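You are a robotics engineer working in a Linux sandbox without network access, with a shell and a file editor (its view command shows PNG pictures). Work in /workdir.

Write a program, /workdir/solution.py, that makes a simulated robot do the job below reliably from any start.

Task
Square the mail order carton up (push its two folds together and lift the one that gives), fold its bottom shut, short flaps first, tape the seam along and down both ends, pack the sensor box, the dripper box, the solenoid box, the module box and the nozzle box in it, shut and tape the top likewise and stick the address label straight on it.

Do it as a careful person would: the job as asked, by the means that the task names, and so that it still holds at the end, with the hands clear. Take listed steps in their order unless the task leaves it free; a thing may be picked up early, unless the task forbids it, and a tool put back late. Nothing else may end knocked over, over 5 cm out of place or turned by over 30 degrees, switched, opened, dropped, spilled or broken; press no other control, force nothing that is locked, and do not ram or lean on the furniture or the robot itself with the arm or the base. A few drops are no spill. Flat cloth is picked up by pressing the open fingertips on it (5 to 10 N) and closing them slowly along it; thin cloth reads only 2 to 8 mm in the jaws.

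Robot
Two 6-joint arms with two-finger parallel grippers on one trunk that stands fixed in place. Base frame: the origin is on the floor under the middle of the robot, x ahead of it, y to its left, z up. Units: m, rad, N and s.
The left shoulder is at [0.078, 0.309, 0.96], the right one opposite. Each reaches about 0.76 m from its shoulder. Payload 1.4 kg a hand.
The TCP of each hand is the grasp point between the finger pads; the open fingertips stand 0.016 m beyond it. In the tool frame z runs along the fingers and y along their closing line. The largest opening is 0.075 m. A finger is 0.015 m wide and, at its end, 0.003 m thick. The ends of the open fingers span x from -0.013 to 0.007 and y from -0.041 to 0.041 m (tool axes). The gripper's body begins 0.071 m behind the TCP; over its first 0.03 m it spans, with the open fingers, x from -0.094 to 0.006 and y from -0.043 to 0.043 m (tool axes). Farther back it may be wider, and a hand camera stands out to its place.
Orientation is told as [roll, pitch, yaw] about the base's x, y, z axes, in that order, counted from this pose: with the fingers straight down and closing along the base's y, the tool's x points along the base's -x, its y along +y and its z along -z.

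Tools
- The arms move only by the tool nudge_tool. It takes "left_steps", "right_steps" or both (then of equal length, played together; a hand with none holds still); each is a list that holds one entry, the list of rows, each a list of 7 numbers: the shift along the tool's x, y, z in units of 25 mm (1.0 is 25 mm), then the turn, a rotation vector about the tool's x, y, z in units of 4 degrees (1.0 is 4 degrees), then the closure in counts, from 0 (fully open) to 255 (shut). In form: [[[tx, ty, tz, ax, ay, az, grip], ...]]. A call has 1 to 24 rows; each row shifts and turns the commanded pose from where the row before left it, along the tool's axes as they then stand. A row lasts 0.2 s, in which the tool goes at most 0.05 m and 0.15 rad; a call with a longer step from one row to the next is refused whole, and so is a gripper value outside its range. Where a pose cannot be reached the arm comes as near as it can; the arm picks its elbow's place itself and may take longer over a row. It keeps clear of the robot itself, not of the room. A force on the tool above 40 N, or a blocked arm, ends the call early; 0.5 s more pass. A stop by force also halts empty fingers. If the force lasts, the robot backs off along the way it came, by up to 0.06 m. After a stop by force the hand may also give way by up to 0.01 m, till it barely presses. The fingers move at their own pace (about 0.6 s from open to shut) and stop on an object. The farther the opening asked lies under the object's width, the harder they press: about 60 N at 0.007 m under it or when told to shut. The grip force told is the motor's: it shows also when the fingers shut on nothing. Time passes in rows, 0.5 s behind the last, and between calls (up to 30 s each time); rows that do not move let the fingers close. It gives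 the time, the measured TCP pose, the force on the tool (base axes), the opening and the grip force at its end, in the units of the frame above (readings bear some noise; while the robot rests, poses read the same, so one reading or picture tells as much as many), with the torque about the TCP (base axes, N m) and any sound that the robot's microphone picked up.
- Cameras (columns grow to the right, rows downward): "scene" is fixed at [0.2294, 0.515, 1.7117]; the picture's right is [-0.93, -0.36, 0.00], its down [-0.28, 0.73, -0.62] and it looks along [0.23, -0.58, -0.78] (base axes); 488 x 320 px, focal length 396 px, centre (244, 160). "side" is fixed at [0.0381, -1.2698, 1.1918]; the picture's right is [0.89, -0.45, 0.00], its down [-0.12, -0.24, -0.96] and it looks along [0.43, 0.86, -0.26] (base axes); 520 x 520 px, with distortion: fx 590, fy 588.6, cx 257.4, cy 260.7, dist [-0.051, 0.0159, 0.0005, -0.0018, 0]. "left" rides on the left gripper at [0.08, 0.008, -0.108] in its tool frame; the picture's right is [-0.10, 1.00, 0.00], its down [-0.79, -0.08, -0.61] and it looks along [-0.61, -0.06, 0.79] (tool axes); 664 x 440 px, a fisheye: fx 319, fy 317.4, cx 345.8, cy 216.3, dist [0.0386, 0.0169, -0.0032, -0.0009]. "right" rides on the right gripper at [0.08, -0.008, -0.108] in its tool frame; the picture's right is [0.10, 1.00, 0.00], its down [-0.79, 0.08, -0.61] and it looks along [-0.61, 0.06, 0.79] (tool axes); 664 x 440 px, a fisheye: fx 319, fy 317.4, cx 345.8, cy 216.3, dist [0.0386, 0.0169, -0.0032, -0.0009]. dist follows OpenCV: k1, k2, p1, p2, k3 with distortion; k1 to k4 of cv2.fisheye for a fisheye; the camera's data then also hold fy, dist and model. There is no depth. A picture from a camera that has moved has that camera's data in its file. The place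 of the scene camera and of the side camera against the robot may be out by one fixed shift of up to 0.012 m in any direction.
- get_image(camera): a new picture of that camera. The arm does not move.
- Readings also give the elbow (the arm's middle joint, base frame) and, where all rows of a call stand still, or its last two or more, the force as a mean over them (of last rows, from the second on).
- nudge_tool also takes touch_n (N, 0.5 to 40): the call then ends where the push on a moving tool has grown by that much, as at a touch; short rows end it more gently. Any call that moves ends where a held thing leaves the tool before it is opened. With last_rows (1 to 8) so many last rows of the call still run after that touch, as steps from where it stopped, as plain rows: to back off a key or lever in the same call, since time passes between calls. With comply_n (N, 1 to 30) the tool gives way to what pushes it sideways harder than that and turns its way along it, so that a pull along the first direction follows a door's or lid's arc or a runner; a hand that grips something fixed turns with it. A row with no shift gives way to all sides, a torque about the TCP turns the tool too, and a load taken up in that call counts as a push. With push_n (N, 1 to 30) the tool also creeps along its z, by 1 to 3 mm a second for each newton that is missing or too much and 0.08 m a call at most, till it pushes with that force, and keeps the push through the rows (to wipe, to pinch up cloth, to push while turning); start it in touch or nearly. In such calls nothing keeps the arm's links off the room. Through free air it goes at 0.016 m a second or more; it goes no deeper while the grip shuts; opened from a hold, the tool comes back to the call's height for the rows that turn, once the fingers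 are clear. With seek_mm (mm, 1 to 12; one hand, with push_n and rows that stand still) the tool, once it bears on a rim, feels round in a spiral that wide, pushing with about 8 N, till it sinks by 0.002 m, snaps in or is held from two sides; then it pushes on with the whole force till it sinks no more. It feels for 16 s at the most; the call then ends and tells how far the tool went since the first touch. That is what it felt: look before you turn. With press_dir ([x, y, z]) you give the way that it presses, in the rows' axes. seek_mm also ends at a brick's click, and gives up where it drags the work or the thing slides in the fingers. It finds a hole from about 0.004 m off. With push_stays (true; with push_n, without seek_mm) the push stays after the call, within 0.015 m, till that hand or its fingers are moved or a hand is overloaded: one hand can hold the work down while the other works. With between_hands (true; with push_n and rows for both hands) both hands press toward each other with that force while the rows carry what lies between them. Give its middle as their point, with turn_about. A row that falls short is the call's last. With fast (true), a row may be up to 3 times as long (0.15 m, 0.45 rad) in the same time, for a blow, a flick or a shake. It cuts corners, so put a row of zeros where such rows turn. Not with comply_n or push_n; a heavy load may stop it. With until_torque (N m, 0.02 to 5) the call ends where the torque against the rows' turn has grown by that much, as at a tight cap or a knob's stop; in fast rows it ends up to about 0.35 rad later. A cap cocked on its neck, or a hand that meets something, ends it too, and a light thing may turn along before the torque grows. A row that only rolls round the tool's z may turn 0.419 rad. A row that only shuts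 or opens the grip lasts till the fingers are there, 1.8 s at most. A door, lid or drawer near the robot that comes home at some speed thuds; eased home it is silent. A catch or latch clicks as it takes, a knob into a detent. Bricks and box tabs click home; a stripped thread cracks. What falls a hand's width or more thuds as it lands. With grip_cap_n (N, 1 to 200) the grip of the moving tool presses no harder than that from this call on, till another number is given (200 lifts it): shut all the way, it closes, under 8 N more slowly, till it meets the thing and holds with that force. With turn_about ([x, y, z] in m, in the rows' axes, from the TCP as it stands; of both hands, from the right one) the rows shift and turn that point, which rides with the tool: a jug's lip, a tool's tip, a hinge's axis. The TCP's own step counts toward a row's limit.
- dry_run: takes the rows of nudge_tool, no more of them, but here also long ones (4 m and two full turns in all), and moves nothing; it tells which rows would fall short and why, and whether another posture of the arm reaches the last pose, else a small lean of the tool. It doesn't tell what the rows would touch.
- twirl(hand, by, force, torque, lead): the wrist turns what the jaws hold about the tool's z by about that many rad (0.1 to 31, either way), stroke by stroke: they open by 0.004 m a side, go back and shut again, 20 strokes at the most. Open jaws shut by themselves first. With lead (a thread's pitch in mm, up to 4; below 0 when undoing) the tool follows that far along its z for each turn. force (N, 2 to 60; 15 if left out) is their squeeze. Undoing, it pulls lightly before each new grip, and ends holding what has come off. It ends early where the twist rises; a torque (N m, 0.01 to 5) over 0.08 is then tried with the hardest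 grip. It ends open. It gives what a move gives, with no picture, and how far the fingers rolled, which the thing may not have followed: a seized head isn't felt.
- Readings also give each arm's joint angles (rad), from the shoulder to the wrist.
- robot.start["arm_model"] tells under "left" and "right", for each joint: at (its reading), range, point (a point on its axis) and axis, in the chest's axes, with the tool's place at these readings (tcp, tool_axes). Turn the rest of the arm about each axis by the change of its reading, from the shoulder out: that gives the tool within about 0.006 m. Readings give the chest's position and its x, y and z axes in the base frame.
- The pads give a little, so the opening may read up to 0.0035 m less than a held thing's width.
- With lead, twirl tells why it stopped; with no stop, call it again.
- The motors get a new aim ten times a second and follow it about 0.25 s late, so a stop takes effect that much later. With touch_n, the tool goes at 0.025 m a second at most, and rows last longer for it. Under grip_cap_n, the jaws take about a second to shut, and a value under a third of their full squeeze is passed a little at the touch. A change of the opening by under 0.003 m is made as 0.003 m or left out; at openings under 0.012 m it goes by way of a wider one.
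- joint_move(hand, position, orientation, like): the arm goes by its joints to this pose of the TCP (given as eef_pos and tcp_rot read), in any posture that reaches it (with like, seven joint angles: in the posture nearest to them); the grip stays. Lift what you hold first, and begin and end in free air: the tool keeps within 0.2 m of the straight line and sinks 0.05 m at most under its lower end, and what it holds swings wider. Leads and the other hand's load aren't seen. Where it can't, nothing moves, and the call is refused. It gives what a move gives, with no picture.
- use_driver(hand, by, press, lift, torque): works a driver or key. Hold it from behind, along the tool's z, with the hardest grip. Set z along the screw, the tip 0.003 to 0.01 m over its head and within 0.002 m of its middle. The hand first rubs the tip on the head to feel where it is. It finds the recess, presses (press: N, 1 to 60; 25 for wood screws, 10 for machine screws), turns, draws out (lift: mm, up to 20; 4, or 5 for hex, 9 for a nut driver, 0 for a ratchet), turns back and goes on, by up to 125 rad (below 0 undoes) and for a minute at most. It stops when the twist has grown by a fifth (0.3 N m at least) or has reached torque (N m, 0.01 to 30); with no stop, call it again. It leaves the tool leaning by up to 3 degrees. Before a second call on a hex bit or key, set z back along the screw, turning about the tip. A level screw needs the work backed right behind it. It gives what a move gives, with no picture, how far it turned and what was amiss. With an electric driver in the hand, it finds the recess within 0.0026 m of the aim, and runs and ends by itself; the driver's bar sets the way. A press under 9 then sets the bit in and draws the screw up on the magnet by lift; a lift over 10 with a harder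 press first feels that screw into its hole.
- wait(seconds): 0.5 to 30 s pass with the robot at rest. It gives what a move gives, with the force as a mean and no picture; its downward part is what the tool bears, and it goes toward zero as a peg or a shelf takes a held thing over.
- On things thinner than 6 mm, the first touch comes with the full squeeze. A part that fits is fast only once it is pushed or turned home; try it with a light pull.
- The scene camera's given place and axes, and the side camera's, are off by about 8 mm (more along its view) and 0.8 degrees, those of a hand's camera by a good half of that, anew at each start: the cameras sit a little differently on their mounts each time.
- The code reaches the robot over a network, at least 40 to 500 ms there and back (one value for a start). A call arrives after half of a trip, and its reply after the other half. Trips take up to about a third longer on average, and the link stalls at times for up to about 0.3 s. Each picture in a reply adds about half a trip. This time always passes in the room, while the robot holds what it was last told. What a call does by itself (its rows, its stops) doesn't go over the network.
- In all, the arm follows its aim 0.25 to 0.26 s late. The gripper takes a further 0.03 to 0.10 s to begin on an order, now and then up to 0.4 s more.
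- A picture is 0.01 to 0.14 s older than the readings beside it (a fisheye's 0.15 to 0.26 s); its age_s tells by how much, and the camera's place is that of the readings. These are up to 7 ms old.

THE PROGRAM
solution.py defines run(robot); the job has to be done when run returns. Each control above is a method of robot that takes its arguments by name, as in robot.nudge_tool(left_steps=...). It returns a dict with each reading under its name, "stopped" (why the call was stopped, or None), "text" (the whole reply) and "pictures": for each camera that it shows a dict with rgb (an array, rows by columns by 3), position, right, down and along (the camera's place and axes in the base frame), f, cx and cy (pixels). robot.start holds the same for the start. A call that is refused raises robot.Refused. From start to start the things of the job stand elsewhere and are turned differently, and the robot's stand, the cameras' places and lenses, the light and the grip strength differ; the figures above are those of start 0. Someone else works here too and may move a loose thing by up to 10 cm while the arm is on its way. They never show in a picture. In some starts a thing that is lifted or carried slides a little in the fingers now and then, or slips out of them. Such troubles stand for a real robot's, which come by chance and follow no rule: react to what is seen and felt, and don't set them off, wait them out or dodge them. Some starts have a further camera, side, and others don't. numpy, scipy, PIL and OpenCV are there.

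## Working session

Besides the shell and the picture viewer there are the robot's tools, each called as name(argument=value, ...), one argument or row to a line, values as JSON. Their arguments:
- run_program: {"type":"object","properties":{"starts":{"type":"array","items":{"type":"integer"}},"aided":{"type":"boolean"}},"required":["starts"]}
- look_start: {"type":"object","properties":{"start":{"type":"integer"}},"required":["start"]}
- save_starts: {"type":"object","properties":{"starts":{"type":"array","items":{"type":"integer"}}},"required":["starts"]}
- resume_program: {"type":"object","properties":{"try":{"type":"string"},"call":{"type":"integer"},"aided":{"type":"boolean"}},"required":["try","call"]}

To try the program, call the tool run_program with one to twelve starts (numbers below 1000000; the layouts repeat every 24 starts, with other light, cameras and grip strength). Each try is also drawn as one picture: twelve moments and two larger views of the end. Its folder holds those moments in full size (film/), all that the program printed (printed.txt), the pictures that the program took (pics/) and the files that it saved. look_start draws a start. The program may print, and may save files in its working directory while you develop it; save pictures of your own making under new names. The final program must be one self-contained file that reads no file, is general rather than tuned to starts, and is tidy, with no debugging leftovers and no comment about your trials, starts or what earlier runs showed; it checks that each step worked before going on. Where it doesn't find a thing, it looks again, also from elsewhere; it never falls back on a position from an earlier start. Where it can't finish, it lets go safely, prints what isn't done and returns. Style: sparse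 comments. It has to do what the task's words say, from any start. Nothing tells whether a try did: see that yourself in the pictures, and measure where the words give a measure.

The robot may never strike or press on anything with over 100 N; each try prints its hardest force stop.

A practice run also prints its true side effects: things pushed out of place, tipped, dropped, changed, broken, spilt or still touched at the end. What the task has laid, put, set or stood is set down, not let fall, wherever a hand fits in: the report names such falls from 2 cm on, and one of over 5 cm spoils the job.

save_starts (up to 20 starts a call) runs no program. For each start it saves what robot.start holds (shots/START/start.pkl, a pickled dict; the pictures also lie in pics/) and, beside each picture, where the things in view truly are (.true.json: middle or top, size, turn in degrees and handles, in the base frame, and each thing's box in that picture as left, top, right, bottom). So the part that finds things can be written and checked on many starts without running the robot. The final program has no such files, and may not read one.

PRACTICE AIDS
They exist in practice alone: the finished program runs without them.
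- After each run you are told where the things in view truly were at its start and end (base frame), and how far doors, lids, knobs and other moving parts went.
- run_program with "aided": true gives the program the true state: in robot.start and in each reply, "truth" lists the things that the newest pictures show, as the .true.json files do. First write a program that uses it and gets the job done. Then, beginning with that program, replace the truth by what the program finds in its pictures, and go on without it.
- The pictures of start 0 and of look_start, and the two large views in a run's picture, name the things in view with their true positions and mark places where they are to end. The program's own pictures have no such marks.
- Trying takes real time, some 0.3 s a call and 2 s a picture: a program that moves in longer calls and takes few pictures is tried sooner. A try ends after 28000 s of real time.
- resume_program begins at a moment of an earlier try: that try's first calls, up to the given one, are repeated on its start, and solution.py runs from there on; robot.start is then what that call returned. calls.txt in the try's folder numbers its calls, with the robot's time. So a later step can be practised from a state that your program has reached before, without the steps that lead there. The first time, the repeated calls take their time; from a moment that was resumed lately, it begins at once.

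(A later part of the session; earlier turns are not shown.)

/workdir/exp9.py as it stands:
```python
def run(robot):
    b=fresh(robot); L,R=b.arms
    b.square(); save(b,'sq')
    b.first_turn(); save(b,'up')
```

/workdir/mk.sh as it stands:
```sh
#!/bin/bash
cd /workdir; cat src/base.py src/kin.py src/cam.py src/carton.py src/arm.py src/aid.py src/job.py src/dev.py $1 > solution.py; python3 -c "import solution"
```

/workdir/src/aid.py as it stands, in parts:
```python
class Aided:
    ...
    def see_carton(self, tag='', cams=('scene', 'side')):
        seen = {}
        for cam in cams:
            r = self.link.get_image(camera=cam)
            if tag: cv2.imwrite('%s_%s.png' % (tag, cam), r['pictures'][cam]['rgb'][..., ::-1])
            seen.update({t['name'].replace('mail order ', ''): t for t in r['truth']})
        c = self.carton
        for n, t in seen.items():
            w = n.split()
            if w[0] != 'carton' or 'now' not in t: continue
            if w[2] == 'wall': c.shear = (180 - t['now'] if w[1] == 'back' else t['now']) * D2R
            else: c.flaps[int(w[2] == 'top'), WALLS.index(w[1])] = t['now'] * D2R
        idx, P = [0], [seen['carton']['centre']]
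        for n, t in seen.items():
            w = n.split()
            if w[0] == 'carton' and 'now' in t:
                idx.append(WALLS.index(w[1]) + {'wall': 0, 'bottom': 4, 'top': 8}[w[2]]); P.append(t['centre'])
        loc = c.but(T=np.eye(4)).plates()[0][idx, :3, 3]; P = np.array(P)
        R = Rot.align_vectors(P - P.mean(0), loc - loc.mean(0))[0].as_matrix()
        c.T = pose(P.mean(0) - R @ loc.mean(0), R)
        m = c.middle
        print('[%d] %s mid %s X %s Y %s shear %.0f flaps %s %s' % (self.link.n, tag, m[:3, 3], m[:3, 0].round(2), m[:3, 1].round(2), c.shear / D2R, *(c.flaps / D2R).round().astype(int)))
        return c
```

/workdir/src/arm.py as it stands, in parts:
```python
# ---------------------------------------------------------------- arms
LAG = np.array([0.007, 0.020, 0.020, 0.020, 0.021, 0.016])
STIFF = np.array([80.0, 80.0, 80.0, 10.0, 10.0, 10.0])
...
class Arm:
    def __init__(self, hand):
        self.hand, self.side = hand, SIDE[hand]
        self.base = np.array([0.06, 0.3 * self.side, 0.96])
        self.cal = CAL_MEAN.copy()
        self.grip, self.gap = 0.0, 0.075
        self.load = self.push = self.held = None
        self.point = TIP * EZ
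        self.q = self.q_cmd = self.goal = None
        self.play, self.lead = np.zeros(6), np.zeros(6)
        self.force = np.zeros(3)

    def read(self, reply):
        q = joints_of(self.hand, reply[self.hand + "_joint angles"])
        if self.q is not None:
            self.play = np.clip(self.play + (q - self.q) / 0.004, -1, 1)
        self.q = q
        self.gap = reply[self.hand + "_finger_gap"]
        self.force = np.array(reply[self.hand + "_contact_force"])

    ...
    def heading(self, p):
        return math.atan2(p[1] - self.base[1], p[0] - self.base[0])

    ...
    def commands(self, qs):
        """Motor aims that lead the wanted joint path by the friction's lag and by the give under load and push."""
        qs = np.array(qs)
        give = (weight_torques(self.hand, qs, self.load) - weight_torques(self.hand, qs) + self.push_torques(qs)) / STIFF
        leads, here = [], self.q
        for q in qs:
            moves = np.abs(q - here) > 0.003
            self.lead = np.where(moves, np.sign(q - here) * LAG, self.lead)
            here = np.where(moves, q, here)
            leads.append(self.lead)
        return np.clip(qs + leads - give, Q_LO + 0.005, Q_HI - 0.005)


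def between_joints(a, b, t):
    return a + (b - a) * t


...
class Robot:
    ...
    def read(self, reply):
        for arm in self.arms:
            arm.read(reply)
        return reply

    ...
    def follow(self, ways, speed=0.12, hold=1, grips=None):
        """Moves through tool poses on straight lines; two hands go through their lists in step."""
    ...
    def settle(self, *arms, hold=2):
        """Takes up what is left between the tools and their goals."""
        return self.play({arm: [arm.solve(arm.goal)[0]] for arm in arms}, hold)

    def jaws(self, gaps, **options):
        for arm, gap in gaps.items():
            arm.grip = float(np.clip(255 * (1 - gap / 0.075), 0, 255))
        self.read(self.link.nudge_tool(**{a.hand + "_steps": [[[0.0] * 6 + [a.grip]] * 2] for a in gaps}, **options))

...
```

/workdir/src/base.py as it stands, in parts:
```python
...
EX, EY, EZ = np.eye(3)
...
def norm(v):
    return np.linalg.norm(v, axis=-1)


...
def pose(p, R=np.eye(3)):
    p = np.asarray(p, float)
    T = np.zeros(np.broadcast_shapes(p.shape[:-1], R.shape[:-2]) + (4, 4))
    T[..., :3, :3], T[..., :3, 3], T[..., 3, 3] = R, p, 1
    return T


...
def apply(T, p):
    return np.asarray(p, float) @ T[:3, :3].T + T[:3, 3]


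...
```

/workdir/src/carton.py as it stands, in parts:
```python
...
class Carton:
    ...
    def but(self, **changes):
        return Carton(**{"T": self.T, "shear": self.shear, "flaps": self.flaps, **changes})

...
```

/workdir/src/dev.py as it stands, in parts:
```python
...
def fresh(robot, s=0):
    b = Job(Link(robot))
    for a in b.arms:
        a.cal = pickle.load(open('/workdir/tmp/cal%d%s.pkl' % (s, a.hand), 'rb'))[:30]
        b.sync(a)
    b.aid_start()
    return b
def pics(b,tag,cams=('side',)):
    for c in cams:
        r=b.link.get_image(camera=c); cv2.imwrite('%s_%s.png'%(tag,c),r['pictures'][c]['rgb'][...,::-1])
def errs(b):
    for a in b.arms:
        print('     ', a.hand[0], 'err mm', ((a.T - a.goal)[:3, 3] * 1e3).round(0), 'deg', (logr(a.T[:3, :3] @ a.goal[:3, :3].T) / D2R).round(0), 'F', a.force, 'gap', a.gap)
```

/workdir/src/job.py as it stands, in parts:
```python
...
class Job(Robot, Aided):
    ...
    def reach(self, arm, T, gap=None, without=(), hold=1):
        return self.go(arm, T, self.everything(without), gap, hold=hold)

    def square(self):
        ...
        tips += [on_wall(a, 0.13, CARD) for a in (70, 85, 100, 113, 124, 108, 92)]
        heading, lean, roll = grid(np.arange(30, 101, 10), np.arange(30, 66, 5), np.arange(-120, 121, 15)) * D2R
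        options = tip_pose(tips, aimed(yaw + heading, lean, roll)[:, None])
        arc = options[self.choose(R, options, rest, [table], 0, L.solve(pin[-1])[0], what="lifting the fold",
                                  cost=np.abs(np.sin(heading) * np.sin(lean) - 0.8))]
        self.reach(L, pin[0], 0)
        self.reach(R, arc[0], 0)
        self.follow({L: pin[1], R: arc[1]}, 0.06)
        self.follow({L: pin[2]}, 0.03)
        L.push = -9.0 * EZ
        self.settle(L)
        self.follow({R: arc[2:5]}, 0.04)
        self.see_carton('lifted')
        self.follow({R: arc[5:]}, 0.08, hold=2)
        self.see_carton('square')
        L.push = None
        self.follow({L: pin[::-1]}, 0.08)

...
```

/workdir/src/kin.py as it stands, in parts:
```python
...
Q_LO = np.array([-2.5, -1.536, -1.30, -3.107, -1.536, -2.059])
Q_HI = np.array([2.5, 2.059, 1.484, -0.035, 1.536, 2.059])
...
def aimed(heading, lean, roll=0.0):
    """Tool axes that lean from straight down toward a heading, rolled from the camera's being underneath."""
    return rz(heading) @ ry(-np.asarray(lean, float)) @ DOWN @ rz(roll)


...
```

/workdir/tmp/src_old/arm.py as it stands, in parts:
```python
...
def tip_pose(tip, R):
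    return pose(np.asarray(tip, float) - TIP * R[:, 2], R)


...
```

View /workdir/runs/014_start0/film.png

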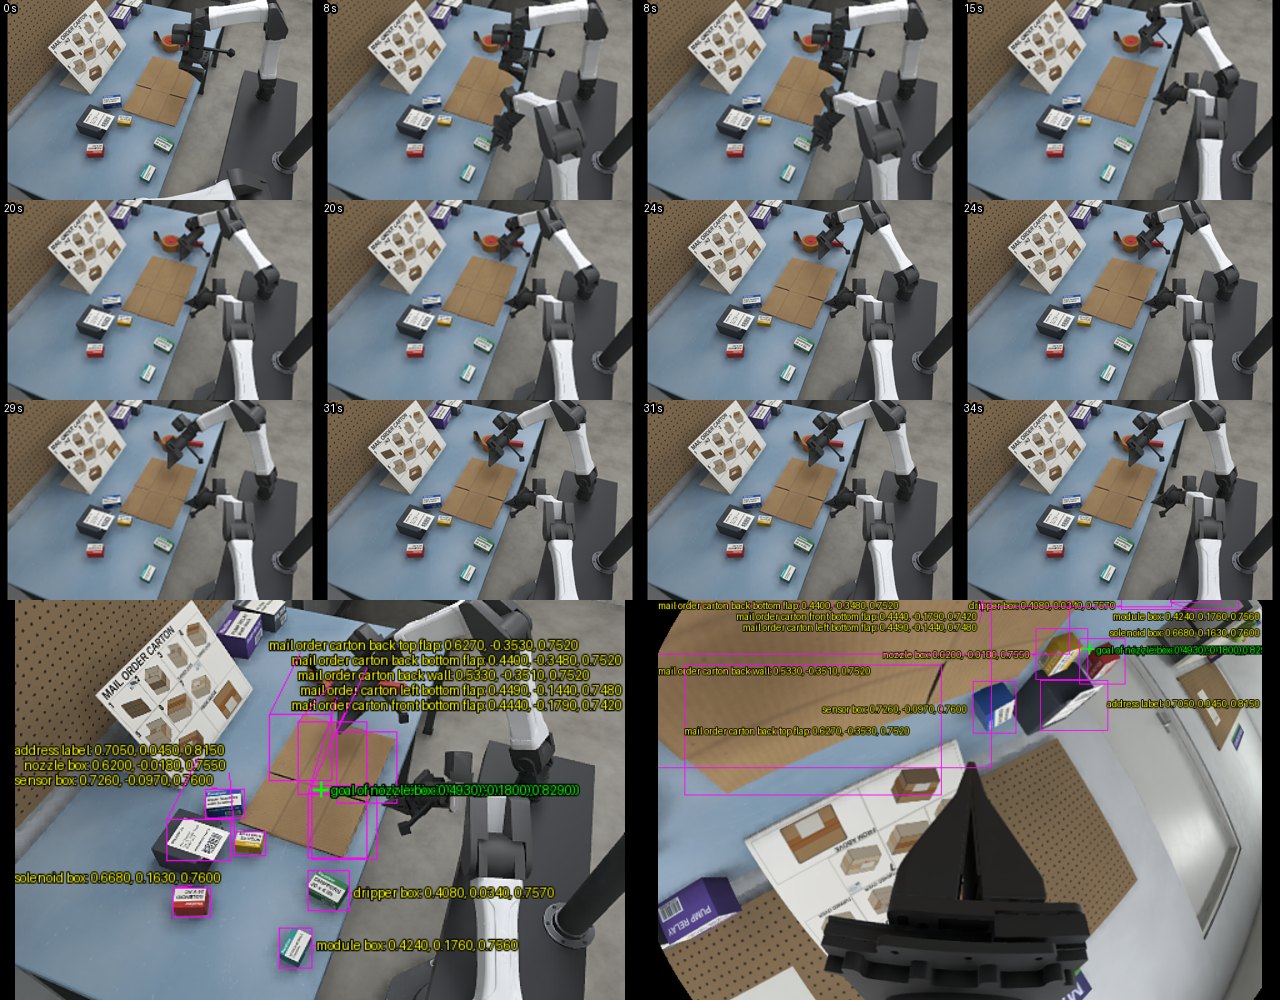

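```bash
cd /workdir; cat exp6.py; cat runs/010_start0/printed.txt | head -60; ls runs/014_start0 runs/014_start0/film; cat runs/014_start0/calls.txt | cut -c1-150
```

```text
def run(robot):
    b=fresh(robot); L,R=b.arms
    c=np.array([0.53,-0.195,0.74])
    RL=frame([0.55,-0.5,-0.67],x=[-0.3,1,0]); RR=frame([0.4,0.55,-0.75],x=[-1,0.3,0])
    e=c+[-0.137,-0.025,0.0035]
    d=unit([1,0,-0.55])
    pin=e+[0.010,0,0]
    print(L.solve(tip_pose(pin,RL)),R.solve(tip_pose(c+[-0.02,-0.29,0.003],RR)))
    b.jaws(left=0.0,right=0.0)
    b.swing(left=tip_pose(pin+[-0.05,0.02,0.1],RL),right=tip_pose(c+[-0.02,-0.32,0.09],RR))
    b.follow(left=tip_pose(pin-d*0.035,RL),right=tip_pose(c+[-0.02,-0.305,0.004],RR),speed=0.06,hold=2)
    b.settle(L,R); snap(b,'a',('left','side'))
    b.follow(left=tip_pose(pin,RL),speed=0.03,hold=2); snap(b,'b',('left',))
    L.push=np.array([0,0,-8.0]); b.settle(L); snap(b,'c',('left','side'))
    b.follow(right=tip_pose(c+[-0.02,-0.283,0.002],RR),speed=0.03,hold=2); snap(b,'d',('right',))
    save(b,'pin')
    def arc(t,r=0.163): return tip_pose(c+[-0.02,-0.12-r*math.cos(t*D2R),0.002+r*math.sin(t*D2R)-0.008*math.cos(t*D2R)],RR)
    for t in (10,25,50,80,100):
        b.follow(right=[arc(t-10,0.163-t*0.0003),arc(t,0.163-t*0.0003)][t<20:],speed=0.05,hold=2); snap(b,'t%d'%t,('side',))
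    save(b,'up')
(array([-1.123,  1.112, -0.319, -1.654, -0.265,  0.533]), 0.6564593492167392) (array([-0.625,  1.264, -0.699, -0.583, -0.71 , -0.24 ]), 0.22266882813896327)
out of reach right [-0.67  1.42 -1.32 -0.08 -0.71 -0.3 ] -0.043
out of reach right [-0.66  1.39 -1.21 -0.16 -0.71 -0.29] -0.013
[9] a [0.53, -0.195, 0.742] -90.0 0 wall 2 bot [0.0, -0.0, 0.0, 0.0] top [nan, -0.0, 0.0, 0.0]
      l err mm [-0.4 -0.6  4.4] deg [-0.3 -0.2 -0.1] F [-3.4  7.2  2.5] gap 0.0
      r err mm [-1.  -2.4  5.1] deg [ 0.   0.  -0.4] F [ 0.4 -0.2  2.2] gap 0.0
[11] b [0.53, -0.195, 0.742] -90.0 0 wall 2 bot [-0.0, -0.0, 0.0, 0.3] top [nan, -0.0, 0.0, 0.0]
      l err mm [-1.2 -6.7  7.8] deg [-1.2 -0.3 -0.5] F [-4.6  7.4  2.5] gap 0.0
      r err mm [-1.  -2.4  5.1] deg [ 0.   0.  -0.4] F [-1.  -0.3  2.5] gap 0.0
[14] c [0.53, -0.195, 0.742] -90.0 0 wall 2 bot [-0.0, -0.0, 0.0, 0.4] top [nan, -0.0, 0.0, 0.0]
      l err mm [-2.8 -3.9  1.2] deg [-0.1 -0.1 -1. ] F [-2.3 -4.4 12.2] gap 0.0
      r err mm [-0.4 -2.9  4.9] deg [-0.1 -0.1 -0.4] F [ 0.2 -0.9  1.7] gap 0.0
[16] d [0.53, -0.195, 0.742] -90.0 0 wall 2 bot [-0.0, -0.0, 0.0, 0.4] top [nan, -0.0, 0.0, 0.0]
      l err mm [-2.8 -3.9  1. ] deg [-0.2 -0.1 -1. ] F [-0.5 -4.6 12.7] gap 0.0
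      r err mm [  0.9 -10.6   3.4] deg [-0.2 -1.8 -0.7] F [ 4.1 -9.   0.4] gap 0.0
checkpoint pin call 16
[18] t10 [0.53, -0.195, 0.742] -90.0 0 wall 3 bot [-0.0, -0.0, 0.0, 0.4] top [nan, -0.0, 0.0, 0.0]
      l err mm [-2.7 -3.9  1.1] deg [-0.1 -0.1 -1. ] F [-1.4 -3.3 12.2] gap 0.0
      r err mm [  0.3 -14.5 -12.1] deg [-2.  -0.9 -0.6] F [ 7.2 -9.2 -3.3] gap 0.0
[20] t25 [0.53, -0.195, 0.742] -90.0 0 wall 16 bot [-0.0, -0.0, 0.0, 0.4] top [nan, -0.0, 0.0, 0.0]
      l err mm [-2.4 -3.   0.8] deg [ 0.1 -0.3 -0.9] F [-0.9 -3.9 12.1] gap 0.0
      r err mm [  2.7 -21.2 -10.1] deg [-2.9 -2.2 -0.7] F [  8.1 -11.9  -2.1] gap 0.0
[22] t50 [0.54, -0.187, 0.742] -89.0 0 wall 38 bot [-0.0, -0.0, 0.0, 0.4] top [nan, -0.0, 0.0, 0.0]
      l err mm [-0.2 -0.1  0.9] deg [ 0.6 -1.  -0.1] F [-1.  -2.7 11.1] gap 0.0
      r err mm [ 10.  -31.4  -4.2] deg [-5.2 -3.5 -1.8] F [  6.3 -10.6   1.3] gap 0.0
[24] t80 [0.54, -0.185, 0.742] -88.0 0 wall 72 bot [-0.0, -0.0, 0.0, 0.4] top [nan, -0.0, 0.0, 0.0]
      l err mm [0.2 0.3 1.1] deg [ 0.7 -1.2 -0.1] F [ 0.7 -3.3 10.4] gap 0.0
      r err mm [  0.9 -12.   -9.4] deg [-1.7  0.5 -0.9] F [ 6.9 -6.3 -0.2] gap 0.0
[26] t100 [0.54, -0.185, 0.742] -88.0 0 wall 96 bot [-0.0, -0.0, 0.0, 0.4] top [nan, -0.0, 0.0, 0.0]
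      l err mm [0.2 0.3 1.1] deg [ 0.7 -1.2 -0.1] F [-0.1 -3.7 11.3] gap 0.0
      r err mm [-0.2 -9.3 -7.9] deg [-0.9  0.3 -0.9] F [ 5.3 -5.6 -0.3] gap 0.0
checkpoint up call 26
runs/014_start0:
calls.txt
ck_sq.pkl
film
film.png
lifted_scene.png
lifted_side.png
pics
printed.txt
solution.py
square_scene.png
square_side.png

runs/014_start0/film:
00_0s.png
01_8s.png
02_8s.png
03_15s.png
04_20s.png
05_20s.png
06_24s.png
07_24s.png
08_29s.png
09_31s.png
10_31s.png
11_34s.png
1 0.8 s joint_move
2 1.6 s joint_move
3 7.6 s nudge_tool
4 10.8 s nudge_tool
5 15.0 s nudge_tool
6 16.8 s nudge_tool
7 18.8 s nudge_tool
8 20.4 s nudge_tool
9 23.6 s nudge_tool
10 23.7 s get_image
11 23.8 s get_image
12 29.3 s nudge_tool
13 30.5 s nudge_tool
14 30.6 s get_image
15 30.8 s get_image
16 33.5 s nudge_tool
```

```bash
cd /workdir; cat exp3.py; cat runs/005_start0/printed.txt | cut -c1-160| head -50; cat exp4.py; cat runs/007_start0/printed.txt | cut -c1-160 | head -60
```

```text
def run(robot):
    b=fresh(robot); L,R=b.arms
    c=np.array([0.53,-0.195,0.7435])
    def RL(t): return frame([0.7,-math.tan(t*D2R)*0.8,-0.8],y=[0,1,0])
    def RR(t): return frame([0.0,math.tan(t*D2R),-1],x=[0,1,0])
    lt=c+[0,0.124,-0.003]
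    b.jaws(left=0.0,right=0.05)
    b.swing(left=tip_pose(lt+[0,0.01,0.09],RL(22)),right=tip_pose(c+[0,-0.315,0.09],RR(10)))
    b.follow(left=tip_pose(lt+[0,0.004,0],RL(22)),right=tip_pose(c+[0,-0.31,0.002],RR(10)),speed=0.08)
    rt=c+[0,-0.294,0.001]
    b.follow(left=tip_pose(lt,RL(22)),right=tip_pose(rt,RR(10)),speed=0.04)
    snap(b,'a1',('side',))
    save(b,'down')
    for F in (5,10,15,20,25):
        L.push=np.array([0,-F,-2.0]); R.push=np.array([0,F,0.0])
        b.settle(L,R); snap(b,'F%d'%F)
    for tl,tr,dz in ((22,10,0.008),(22,5,0.008),(22,0,0.008),(22,15,0.008),(16,15,0.008),(16,10,0.008),(16,5,0.008),(28,5,0.008),(28,10,0.008)):
        b.follow(left=tip_pose(lt,RL(tl)),right=tip_pose(rt+[0,0,dz],RR(tr)),speed=0.02)
        snap(b,'t%d_%d'%(tl,tr))
        if b.link.truth['carton right wall']['now']>10: break
    snap(b,'e',('left','right'))
[5] a0 [0.53, -0.195, 0.742] -90.0 0 wall 2 bot [0.0, -0.0, 0.0, 0.0] top [nan, -0.0, nan, 0.0]
      l err mm [-2.4 -2.3  1.5] deg [ 0.1  0.  -0.6] F [-8.2  4.4  1. ] gap 0.0
      r err mm [ 1.7 -6.1  5. ] deg [-1.2 -1.2 -0.2] F [-9.8  5.4  0. ] gap 0.06
[9] a1 [0.53, -0.195, 0.742] -90.0 0 wall 2 bot [0.0, -0.0, 0.0, 0.0] top [nan, -0.0, nan, 0.0]
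      l err mm [1.1 2.2 4.6] deg [-0.1 -0.1  0.2] F [-6.7  5.2  2.1] gap 0.0
      r err mm [-3.4 -2.4  6.5] deg [-0.1 -0.2 -0.2] F [-0.2 -1.   1.8] gap 0.06
checkpoint down call 9
[11] a2 [0.53, -0.195, 0.742] -90.0 0 wall 2 bot [0.0, -0.0, 0.0, 0.0] top [nan, -0.0, nan, 0.0]
      l err mm [1.5 1.9 4.8] deg [-0.2 -0.2  0.2] F [-5.7  5.8  2.5] gap 0.0
      r err mm [ -2.2 -16.9   5.7] deg [-2.3 -0.3 -0.8] F [ 4.6 -7.   3.1] gap 0.06
[13] b8 [0.53, -0.189, 0.742] -90.0 0 wall 2 bot [0.0, -0.0, 0.0, 0.0] top [nan, -0.0, nan, 0.0]
      l err mm [1.9 2.4 4.6] deg [-0.1 -0.3  0.4] F [-5.9  5.6  1.8] gap 0.0
      r err mm [-3.6 -1.2 -7.8] deg [-0.2  1.   0. ] F [-0.1  0.5 -3.4] gap 0.06
[15] b15 [0.53, -0.189, 0.746] -90.0 2 wall 2 bot [0.0, -0.0, 0.0, 0.0] top [nan, -0.0, nan, 0.0]
      l err mm [2.5 2.9 4.3] deg [ 0.1 -0.4  0.5] F [-7.   5.4  1.2] gap 0.0
      r err mm [ -3.4  -2.7 -11.7] deg [-0.1  1.1 -0. ] F [-0.8 -1.1 -3.9] gap 0.06
[17] b30 [0.533, -0.185, 0.758] -90.0 8 wall 2 bot [0.0, -0.0, 0.0, 0.0] top [nan, -0.0, nan, 0.0]
      l err mm [4.6 5.1 3.4] deg [ 0.9 -0.9  1.2] F [-6.4  5.7  1.8] gap 0.0
      r err mm [ -0.7 -12.  -10.1] deg [-0.8 -0.3 -0.4] F [ 7.2 -7.6 -1.9] gap 0.06
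[19] b45 [0.535, -0.181, 0.767] -90.0 12 wall 2 bot [0.0, -0.0, 0.0, 0.0] top [nan, -0.0, nan, 0.0]
      l err mm [6.1 6.7 3. ] deg [ 1.3 -1.1  1.6] F [-6.3  5.6  3.6] gap 0.0
      r err mm [ -1.6 -26.  -11.8] deg [-4.   0.5 -0.9] F [ 5.1 -8.3  0.4] gap 0.06
[21] b60 [0.535, -0.178, 0.776] -90.0 17 wall 2 bot [0.0, -0.0, 0.0, 0.0] top [nan, -0.0, nan, 0.0]
      l err mm [6.9 6.8 3.4] deg [ 1.3 -1.2  1.7] F [-7.5  8.1  3.7] gap 0.0
      r err mm [ -1.2 -48.8  -6. ] deg [-8.3 -0.3 -2.1] F [  6.  -12.4   1.5] gap 0.0601
[23] b75 [0.537, -0.173, 0.783] -90.0 20 wall 2 bot [0.0, -0.0, 0.0, 0.0] top [nan, -0.0, nan, 0.0]
      l err mm [7.8 8.5 3.1] deg [ 1.6 -1.2  2.1] F [-7.3  7.5  5.5] gap 0.0
      r err mm [ -0.7 -75.5   1.5] deg [-13.1  -0.9  -3.7] F [  5.  -15.7   5.6] gap 0.06
[25] b90 [0.546, -0.167, 0.788] -89.0 23 wall 2 bot [0.0, -0.0, 0.0, 0.0] top [nan, -0.0, nan, 0.0]
      l err mm [ 8.4 10.5  2.9] deg [ 2.  -1.   2.5] F [-7.5  7.9  6.3] gap 0.0
      r err mm [  11.6 -105.9   15.8] deg [-18.7  -5.   -6.2] F [  4.6 -19.    7.2] gap 0.0598
checkpoint sq call 25
[28] c0 [0.543, -0.166, 0.792] -92.0 25 wall 2 bot [0.0, -0.0, 0.0, 0.0] top [nan, -0.0, nan, 0.0]
      l err mm [ 8.  10.8  2.7] deg [ 2.  -0.9  2.5] F [-5.8  7.2  5.5] gap 0.0
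      r err mm [-0.5 -8.9  3.4] deg [-2.2 -0.7 -0.3] F [-9.5  3.8 -3.8] gap 0.06
[30] c1 [0.543, -0.166, 0.792] -92.0 25 wall 2 bot [0.0, -0.0, 0.0, 0.0] top [nan, -0.0, nan, 0.0]
      l err mm [ 8.  10.8  2.7] deg [ 2.  -0.9  2.5] F [-5.8  7.2  5.5] gap 0.0
      r err mm [-0.5 -8.9  3.4] deg [-2.2 -0.7 -0.3] F [-9.5  3.8 -3.8] gap 0.06
def run(robot):
    b=fresh(robot); L,R=b.arms
    b.jaws(right=0.0)
    out=[]
    for (ax,ang) in [('y',a) for a in (0,-10,-20,-30,-40,-50,-60,10,20,30,40,50,60)]+[('x',a) for a in (10,20,30,40,50,60,70,-20,-40)]:
        a=ang*D2R
        # lean forward always; choose the roll so that the lean is about the wanted tool axis
        if ax=='y' and ang<=0: Rm=ry(a)@DOWN; p=[0.5,-0.33]
        elif ax=='y': Rm=rz(-0.9)@ry(a)@DOWN if ang<0 else rz(-1.75)@ry(a)@DOWN; p=[0.47,-0.27]
        else: Rm=ry(-abs(a))@rz(np.sign(a)*np.pi/2)@DOWN; p=[0.5,-0.33]
        b.swing(right=tip_pose(p+[0.82],Rm),hold=0)
        b.follow(right=tip_pose(p+[0.742],Rm),speed=0.06,hold=2)
        T=R.T; n=-T[2,:3]
        print(ax,ang,'dir',n,'h %.1f'%((T[2,3]-0.753)*1e3),'F',R.force)
        out.append((n,T[2,3]-0.753))
        b.follow(right=tip_pose(p+[0.83],Rm),hold=0)
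out of reach right [-0.54  1.37 -1.32  0.01 -0.12  1.04] -0.296
out of reach right [-0.54  1.4  -1.32 -0.01 -0.12  1.04] -0.263
out of reach right [-0.54  1.42 -1.32 -0.04 -0.12  1.04] -0.235
out of reach right [-0.54  1.45 -1.32 -0.07 -0.12  1.04] -0.21
out of reach right [-0.54  1.48 -1.32 -0.09 -0.12  1.04] -0.189
out of reach right [-0.53  1.51 -1.32 -0.12 -0.12  1.04] -0.172
stopped: stopped in row 7 (left hand): the force on the tool passed its limit at 40 N (the readings are from after the stop); the commanded pose is now the meas
out of reach right [-0.52  1.51 -1.32 -0.12 -0.12  1.06] -0.129
out of reach right [-0.51  1.51 -1.32 -0.13 -0.12  1.07] -0.088
[10] a1 [0.532, -0.191, 0.743] -91.0 1 wall 2 bot [0.0, -0.0, 0.0, 0.0] top [nan, -0.0, nan, 0.0]
      l err mm [2.4 3.6 5.2] deg [ 0.6 -0.3  0.6] F [-5.7  5.7  3.4] gap 0.0
      r err mm [-11.4  -0.3   3.7] deg [ 0.4  0.4 -0.5] F [ 1.3 -3.8  5.4] gap 0.0498
checkpoint down call 10
[12] F5 [0.532, -0.191, 0.743] -91.0 1 wall 2 bot [0.0, -0.0, 0.0, 0.0] top [nan, -0.0, nan, 0.0]
      l err mm [1.5 1.4 4.7] deg [ 0.4 -0.3  0.3] F [-6.6 11.6  5.4] gap 0.0
      r err mm [-8.9  2.1  4.4] deg [ 0.3  0.5 -0.7] F [-5.9 -2.9  3. ] gap 0.0499
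[14] F10 [0.532, -0.19, 0.743] -91.0 1 wall 2 bot [0.0, -0.0, 0.0, 0.0] top [nan, -0.0, nan, 0.0]
      l err mm [ 1.9 -0.7  6.3] deg [ 0.1 -0.5  0.2] F [ 1.1 10.7  4. ] gap 0.0
      r err mm [-10.    4.6   3.9] deg [ 0.5  0.8 -0.4] F [ -0.5 -10.8   6.5] gap 0.0498
[16] F15 [0.533, -0.191, 0.743] -90.0 1 wall 2 bot [0.0, -0.0, 0.0, 0.0] top [nan, -0.0, nan, 0.0]
      l err mm [ 2.1 -1.9  6.8] deg [-0.2 -0.5  0. ] F [-1.8 15.4  6.1] gap 0.0
      r err mm [1.2 5.2 3.5] deg [-0.1 -1.6  0.1] F [-6.1 -9.2  5.2] gap 0.0499
[18] F20 [0.535, -0.19, 0.743] -90.0 1 wall 2 bot [0.0, -0.0, 0.0, 0.0] top [nan, -0.0, nan, 0.0]
      l err mm [ 1.1 -4.2  7.3] deg [-0.5 -0.4 -0.4] F [-1.  19.3  4.6] gap 0.0
      r err mm [10.   6.2  2.3] deg [ 0.3 -4.1  0.7] F [ -2.1 -13.8   5.6] gap 0.0499
[20] F25 [0.535, -0.191, 0.743] -90.0 1 wall 2 bot [0.0, -0.0, 0.0, 0.0] top [nan, -0.0, nan, 0.0]
      l err mm [ 1.8 -7.2  9.4] deg [-0.9 -0.8 -0.5] F [-0.8 22.3  4.4] gap 0.0
      r err mm [12.   6.5  2.8] deg [ 0.3 -4.5  0.6] F [ -3.1 -18.8   8.4] gap 0.0499
out of reach right [-0.51  1.5  -1.32 -0.12 -0.12  1.07] -0.091
out of reach right [-0.51  1.49 -1.32 -0.11 -0.12  1.07] -0.094
[22] t22_10 [0.539, -0.194, 0.744] -89.0 1 wall 2 bot [0.7, 0.6, -0.2, -0.3] top [nan, -0.0, nan, 0.0]
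      l err mm [ 3.8 -9.4  9. ] deg [-1.6 -1.4 -0.5] F [ 0.6 20.2  2.8] gap 0.0
      r err mm [15.6  5.5 -1.4] deg [-0.2 -5.5  0.9] F [ -5.8 -16.8   0.3] gap 0.0499
out of reach right [-0.5   1.49 -1.32 -0.12 -0.11  1.07] -0.077
out of reach right [-0.5   1.49 -1.32 -0.12 -0.1   1.08] -0.06
out of reach right [-0.5   1.48 -1.32 -0.13 -0.09  1.08] -0.043
out of reach right [-0.49  1.48 -1.32 -0.13 -0.07  1.09] -0.026
out of reach right [-0.49  1.42 -1.19 -0.2  -0.06  1.09] -0.01
[24] t22_5 [0.539, -0.194, 0.743] -89.0 0 wall 2 bot [1.3, 1.3, -1.0, -1.0] top [nan, -0.0, nan, 0.0]
      l err mm [ 3.4 -9.7  8.3] deg [-1.7 -1.3 -0.6] F [-0.7 20.8  4.7] gap 0.0
      r err mm [14.4  8.3 -3.9] deg [ 3.2 -4.3  1.4] F [  3.2 -25.1  -0.6] gap 0.0499
[26] t22_0 [0.534, -0.194, 0.743] -91.0 1 wall 2 bot [1.3, 1.3, -1.0, -1.0] top [nan, 1.3, nan, -1.2]
      l err mm [ 3.4 -9.6  8.3] deg [-1.6 -1.3 -0.7] F [-1.  21.5  5.1] gap 0.0
      r err mm [-3.5  9.6 -5.2] deg [ 3.4  0.6 -0.5] F [  5.1 -27.2  -0.8] gap 0.0499
out of reach right [-0.49  1.45 -1.24 -0.17 -0.07  1.09] -0.016
out of reach right [-0.49  1.48 -1.32 -0.13 -0.08  1.09] -0.034
out of reach right [-0.5   1.49 -1.32 -0.12 -0.09  1.08] -0.052
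out of reach right [-0.5   1.49 -1.32 -0.12 -0.11  1.08] -0.07
out of reach right [-0.51  1.49 -1.32 -0.11 -0.12  1.07] -0.088
out of reach right [-0.51  1.49 -1.32 -0.11 -0.13  1.06] -0.106
out of reach right [-0.52  1.5  -1.32 -0.1  -0.15  1.06] -0.124
out of reach right [-0.52  1.5  -1.32 -0.09 -0.16  1.05] -0.143
out of reach right [-0.52  1.5  -1.32 -0.09 -0.17  1.05] -0.161
out of reach right [-0.53  1.5  -1.32 -0.08 -0.18  1.04] -0.18
out of reach right [-0.53  1.51 -1.32 -0.08 -0.2   1.04] -0.198
[28] t22_15 [0.545, -0.195, 0.743] -86.0 1 wall 2 bot [1.2, 1.2, -1.0, -1.0] top [nan, 1.1, nan, -1.1]
      l err mm [  3.  -10.7   8.5] deg [-2.  -1.2 -1. ] F [ 0.1 20.7  2.6] gap 0.0
      r err mm [34.1  8.3 -2.7] deg [ -3.  -13.3   4.5] F [  0.2 -18.2   3.7] gap 0.0499
out of reach right [-0.53  1.51 -1.32 -0.08 -0.2   1.04] -0.198
out of reach right [-0.53  1.51 -1.32 -0.08 -0.2   1.04] -0.198
```

```bash
cd /workdir; python3 - <<'E'
s=open('src/arm.py').read()
s=s.replace('''        self.play, self.lead = np.zeros(6), np.zeros(6)
''','''        self.play, self.way = np.zeros(6), np.zeros(6, int)
        self.leads = np.array([0 * LAG, LAG, -LAG])
''')
s=s.replace('''            moves = np.abs(q - here) > 0.003
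            self.lead = np.where(moves, np.sign(q - here) * LAG, self.lead)
            here = np.where(moves, q, here)
            leads.append(self.lead)
        return np.clip(qs + leads - give, Q_LO + 0.005, Q_HI - 0.005)
''','''            moves = np.abs(q - here) > FINE
            self.way = np.where(moves, np.sign(q - here), self.way).astype(int)
            here = np.where(moves, q, here)
            leads.append(self.leads[self.way, np.arange(6)])
        self.wanted = qs[-1]
        return np.clip(qs + leads - give, Q_LO + 0.005, Q_HI - 0.005)

    def learn(self):
        """Corrects the leads by what a move through free air has left over."""
        self.leads[self.way, np.arange(6)] += np.clip(self.wanted - self.q, -0.02, 0.02)
        usual = np.array([0 * LAG, LAG, -LAG])
        self.leads = np.clip(self.leads, usual - 0.03, usual + 0.03)
''')
s=s.replace('''STIFF =''','''FINE = np.array([0.0015, 0.0015, 0.002, 0.003, 0.004, 0.006])
STIFF =''')
open('src/arm.py','w').write(s)
E
cat > exp10.py <<'E'
def run(robot):
    b=fresh(robot); L,R=b.arms
    rng=np.random.default_rng(1)
    def show(a,t):
        print('%s %s e mm %s dq %s way %s lag %s'%(a.hand[0],t,((a.T-a.goal)[:3,3]*1e3).round(1),((a.wanted-a.q)*1e3).round().astype(int),a.way,((a.q_cmd-a.q)*1e3).round().astype(int)))
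    for a in b.arms:
        for k in range(3):
            p=np.array([0.42+0.06*k,a.side*(0.22-0.08*k)-0.1,0.86])
            T=tip_pose(p,aimed(a.heading(p)+rng.normal()*0.3,0.5+0.2*k,rng.normal()*0.5))
            b.reach(a,T); show(a,'go ')
            for i in range(2):
                a.learn(); b.settle(a,hold=1); show(a,'set')
            for d in ([0.02,0,-0.015],[0,0.015,0]):
                a.learn(); b.follow({a:pose(d)@a.goal},0.04); show(a,'mov')
        b.reach(a,tip_pose([0.3,0.35*a.side,0.95],aimed(0,0.1)))
E
./mk.sh exp10.py
```

```text
(no output)
```

run_program(
  starts=[0],
  aided=true,
)

```text
start 0: the program ran to its end; ended at 54 s after 34 calls; force stops 0; side effects: none; picture: runs/015_start0/film.png
truly, at the start (base frame, m): mail order carton middle [0.53, -0.195, 0.742], turned -90.0 degrees; sensor box middle [0.725, -0.097, 0.76], turned -152.0 degrees; mail order carton inside top [0.485, -0.195, 0.828], turned -90.0 degrees; dripper box middle [0.408, 0.034, 0.757], turned 169.0 degrees; solenoid box middle [0.668, 0.163, 0.76], turned 23.0 degrees; module box middle [0.424, 0.176, 0.756], turned -95.0 degrees; nozzle box middle [0.62, -0.018, 0.755], turned 13.0 degrees; address label middle [0.705, 0.045, 0.815], turned -90.0 degrees; mail order carton front bottom flap middle [0.436, -0.195, 0.742], turned to 0.0 degrees (shut 90.0, open 0.0); mail order carton left bottom flap middle [0.44, -0.16, 0.749], turned to 0.0 degrees (shut 90.0, open 0.0); mail order carton back bottom flap middle [0.436, -0.365, 0.752], turned to 0.0 degrees (shut 90.0, open 0.0); mail order carton left wall middle [0.53, -0.16, 0.749], turned to 2.0 degrees (shut 90.0, open 0.0); mail order carton right bottom flap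 middle [0.44, -0.4, 0.745], turned to -0.0 degrees (shut 90.0, open 0.0); mail order carton back wall middle [0.53, -0.365, 0.752], turned to 178.0 degrees (shut 90.0, open 0.0); mail order carton right wall middle [0.53, -0.4, 0.745], turned to 2.0 degrees (shut 90.0, open 0.0); mail order carton left top flap middle [0.62, -0.16, 0.749], turned to 0.0 degrees (shut 90.0, open 0.0)
truly, at the end (base frame, m): mail order carton middle [0.53, -0.195, 0.742], turned -90.0 degrees; sensor box middle [0.725, -0.097, 0.76], turned -152.0 degrees; mail order carton inside top [0.485, -0.195, 0.828], turned -90.0 degrees; dripper box middle [0.408, 0.034, 0.757], turned 169.0 degrees; solenoid box middle [0.668, 0.163, 0.76], turned 23.0 degrees; module box middle [0.424, 0.176, 0.756], turned -95.0 degrees; nozzle box middle [0.62, -0.018, 0.755], turned 13.0 degrees; address label middle [0.705, 0.045, 0.815], turned -90.0 degrees; mail order carton back bottom flap middle [0.436, -0.365, 0.752], turned to 0.0 degrees (shut 90.0, open 0.0); mail order carton right bottom flap middle [0.44, -0.4, 0.745], turned to -0.0 degrees (shut 90.0, open 0.0); mail order carton front bottom flap middle [0.436, -0.195, 0.742], turned to 0.0 degrees (shut 90.0, open 0.0); mail order carton back wall middle [0.53, -0.365, 0.752], turned to 178.0 degrees (shut 90.0, open 0.0); mail order carton left bottom flap middle [0.44, -0.16, 0.749], turned to 0.0 degrees (shut 90.0, open 0.0); mail order carton right wall middle [0.53, -0.4, 0.745], turned to 2.0 degrees (shut 90.0, open 0.0); mail order carton left wall middle [0.53, -0.16, 0.749], turned to 2.0 degrees (shut 90.0, open 0.0); mail order carton back top flap middle [0.624, -0.365, 0.752], turned to 0.0 degrees (shut 90.0, open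 0.0)
truly, parts that move: mail order carton front bottom flap turns from 90 (shut) to 0 (open) degrees: 0 at the start, 0 to 0 on the way, 0 at the end; mail order carton left bottom flap turns from 90 (shut) to 0 (open) degrees: 0 at the start, 0 to 0 on the way, 0 at the end; mail order carton back bottom flap turns from 90 (shut) to 0 (open) degrees: 0 at the start, 0 to 0 on the way, 0 at the end; mail order carton left wall turns from 90 (shut) to 0 (open) degrees: 2 at the start, 2 to 2 on the way, 2 at the end; mail order carton right bottom flap turns from 90 (shut) to 0 (open) degrees: -0 at the start, -0 to -0 on the way, -0 at the end; mail order carton back wall turns from 90 (shut) to 0 (open) degrees: 178 at the start, 178 to 178 on the way, 178 at the end; mail order carton right wall turns from 90 (shut) to 0 (open) degrees: 2 at the start, 2 to 2 on the way, 2 at the end; mail order carton left top flap turns from 90 (shut) to 0 (open) degrees: 0 at the start, 0 to 0 on the way, 0 at the end
q [ 3  1 -1  2  0 11] way [-1  1 -1 -1  1 -1] lag [ -6  26 -23 -28  17 -14]
l set e mm [ 0.8 -0.   1. ] dq [ 0  1 -1  7  0  9] way [ 1  1 -1 -1  1  1] lag [  5  26 -24 -21  18  20]
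l mov e mm [-1.9 -1.8 -1.9] dq [ 6 -3 -4  7  7 -5] way [ 1  1 -1 -1  1  1] lag [ 10  23 -28 -14  24  16]
l mov e mm [-0.6  1.6 -4.9] dq [ -6 -10   4  -7  -3   2] way [ 1 -1  1 -1  1  1] lag [  5 -30  16 -21  21  18]
l go  e mm [-1.   1.2  1. ] dq [-1  6 -4 -3 -8  2] way [-1  1 -1 -1 -1  1] lag [ -7  29 -31 -17 -23  18]
l set e mm [0.9 2.3 1.1] dq [-1  2  1 -3  3 -5] way [-1  1 -1 -1 -1  1] lag [ -8  30 -30 -21 -20  13]
l set e mm [1.8 1.5 1.6] dq [-1  1  1  4  3 -3] way [-1  1 -1 -1 -1  1] lag [ -9  31 -29 -17 -17  10]
l mov e mm [-1.6  0.7 -0.7] dq [-3  3 -7  2 -5  4] way [ 1  1 -1 -1  1  1] lag [  7  33 -36 -15  20  14]
l mov e mm [-1.7  1.2 -9.9] dq [ -2 -17   3  -5   0   4] way [ 1 -1  1 -1  1  1] lag [  5 -37  15 -20  20  18]
r go  e mm [-3.9  2.  -3.2] dq [ -2  -5  -1 -13  -3   0] way [-1 -1  1 -1  1  1] lag [ -9 -25  19 -33  18  16]
r set e mm [ 0.8  0.3 -0.7] dq [ 2 -2 -1  7 -3  0] way [-1 -1  1 -1  1  1] lag [ -7 -28  17 -25  16  15]
r set e mm [ 0.2  0.8 -0.4] dq [-4  0 -1  1 -3  0] way [ 1 -1  1  1  1  1] lag [  3 -28  16  21  13  15]
r mov e mm [-1.  -0.4 -1.2] dq [ 0  0 -5  7 -1  0] way [ 1  1 -1 -1  1  1] lag [  4  20 -25 -19  13  15]
r mov e mm [ 0.9 -0.4  1.9] dq [ 2  3  4 -4  6  2] way [ 1 -1 -1  1  1  1] lag [  5 -25 -21  18  19  17]
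r go  e mm [-1.2 -5.3 -0.7] dq [10  0  0 -8  4 -1] way [ 1  1  1 -1 -1 -1] lag [ 14  20  16 -27 -17 -17]
r set e mm [-0.5 -0.7 -0.7] dq [-2 -2  0 -1  1  4] way [ 1  1  1 -1  1 -1] lag [ 13  17  16 -28  14 -13]
r set e mm [ 1.9 -1.   1.4] dq [3 0 2 7 1 4] way [-1 -1  1 -1  1 -1] lag [ -3 -28  18 -22  15 -10]
r mov e mm [0.5 0.8 2.6] dq [-2  5  2 -1 -2  0] way [-1  1 -1 -1  1 -1] lag [ -5  22 -23 -22  13 -10]
r mov e mm [-2.4  2.9 -0.9] dq [-7  1 -4  1  6  0] way [ 1  1 -1 -1  1  1] lag [  5  24 -27 -22  19  15]
r go  e mm [-5.9  1.8  0.6] dq [ -5  14 -13  -8  13   6] way [ 1  1 -1 -1  1  1] lag [  7  37 -35 -31  26  21]
r set e mm [ 0.9  0.5 -0.3] dq [ 0 -5  4  3 -3  1] way [-1  1 -1 -1  1  1] lag [ -5  32 -31 -28  22  21]
r set e mm [-0.1 -0.   0.2] dq [ 2  1 -3  5 -5 -5] way [-1 -1  1 -1  1  1] lag [ -4 -27  15 -23  17  16]
r mov e mm [-0.1  2.7 -0.5] dq [-3 -4  3  3 -1 -9] way [-1  1 -1 -1 -1 -1] lag [ -6  29 -29 -20 -18 -19]
r mov e mm [ 1.  -0.2  0.5] dq [ 0 -2  2  3  3  2] way [ 1  1 -1  1  1  1] lag [  7  27 -27  25  20  17]
```

```bash
cd /workdir; python3 - <<'E'
s=open('src/arm.py').read()
s=s.replace('LAG = np.array([0.007, 0.020, 0.020, 0.020, 0.021, 0.016])','''LEADS = np.array([[0.0] * 6, [0.006, 0.025, 0.017, 0.022, 0.018, 0.016], [-0.006, -0.028, -0.027, -0.023, -0.018, -0.016]])''')
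s=s.replace('self.leads = np.array([0 * LAG, LAG, -LAG])','self.leads = LEADS.copy()')
a=s.index('    def learn(self)'); b=s.index('def between_joints')
s=s[:a]+'''    def learn(self, gain):
        """Corrects the leads by what a move through free air has left over."""
        self.leads[self.way, np.arange(6)] += gain * np.clip(self.wanted - self.q, -0.02, 0.02)
        self.leads = np.clip(self.leads, LEADS - 0.025, LEADS + 0.025)

    @property
    def miss(self):
        return norm(apply(self.T, self.point) - apply(self.goal, self.point))


'''+s[b:]
s=s.replace('''    def jaws(self''','''    def refine(self, *arms, within=0.0015):
        """Brings tools that touch nothing close to their goals."""
        for _ in range(3):
            arms = [arm for arm in arms if arm.miss > within]
            if not arms:
                break
            for arm in arms:
                arm.learn(0.8)
            self.settle(*arms, hold=1)

    def jaws(self''')
open('src/arm.py','w').write(s)
s=open('src/job.py').read()
s=s.replace('''        self.follow({L: pin[2]}, 0.03)
        L.push = -9.0 * EZ
        self.settle(L)
        self.follow({R: arc[2:5]}, 0.04)
''','''        self.refine(L, R)
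        errs(self); pics(self, 'a', ('left', 'right')); print(pin[2], arc[2])
        self.follow({L: pin[2]}, 0.03)
        errs(self); self.see_carton('in', ('left',))
        L.push = -9.0 * EZ
        self.settle(L)
        errs(self); self.see_carton('pinned', ('left',))
        self.follow({R: arc[2]}, 0.04)
        errs(self); self.see_carton('pushed', ('right',))
        self.follow({R: arc[3:5]}, 0.04)
        errs(self)
''')
open('src/job.py','w').write(s)
s=open('src/aid.py').read()
s=s.replace("idx, P = [0], [seen['carton']['centre']]","idx, P = ([0], [seen['carton']['centre']]) if 'carton' in seen else ([], [])")
s=s.replace("        loc = c.but(","        if len(idx) < 3: print('few parts seen'); return c\n        loc = c.but(")
open('src/aid.py','w').write(s)
E
./mk.sh exp9.py
```

```text
(no output)
```

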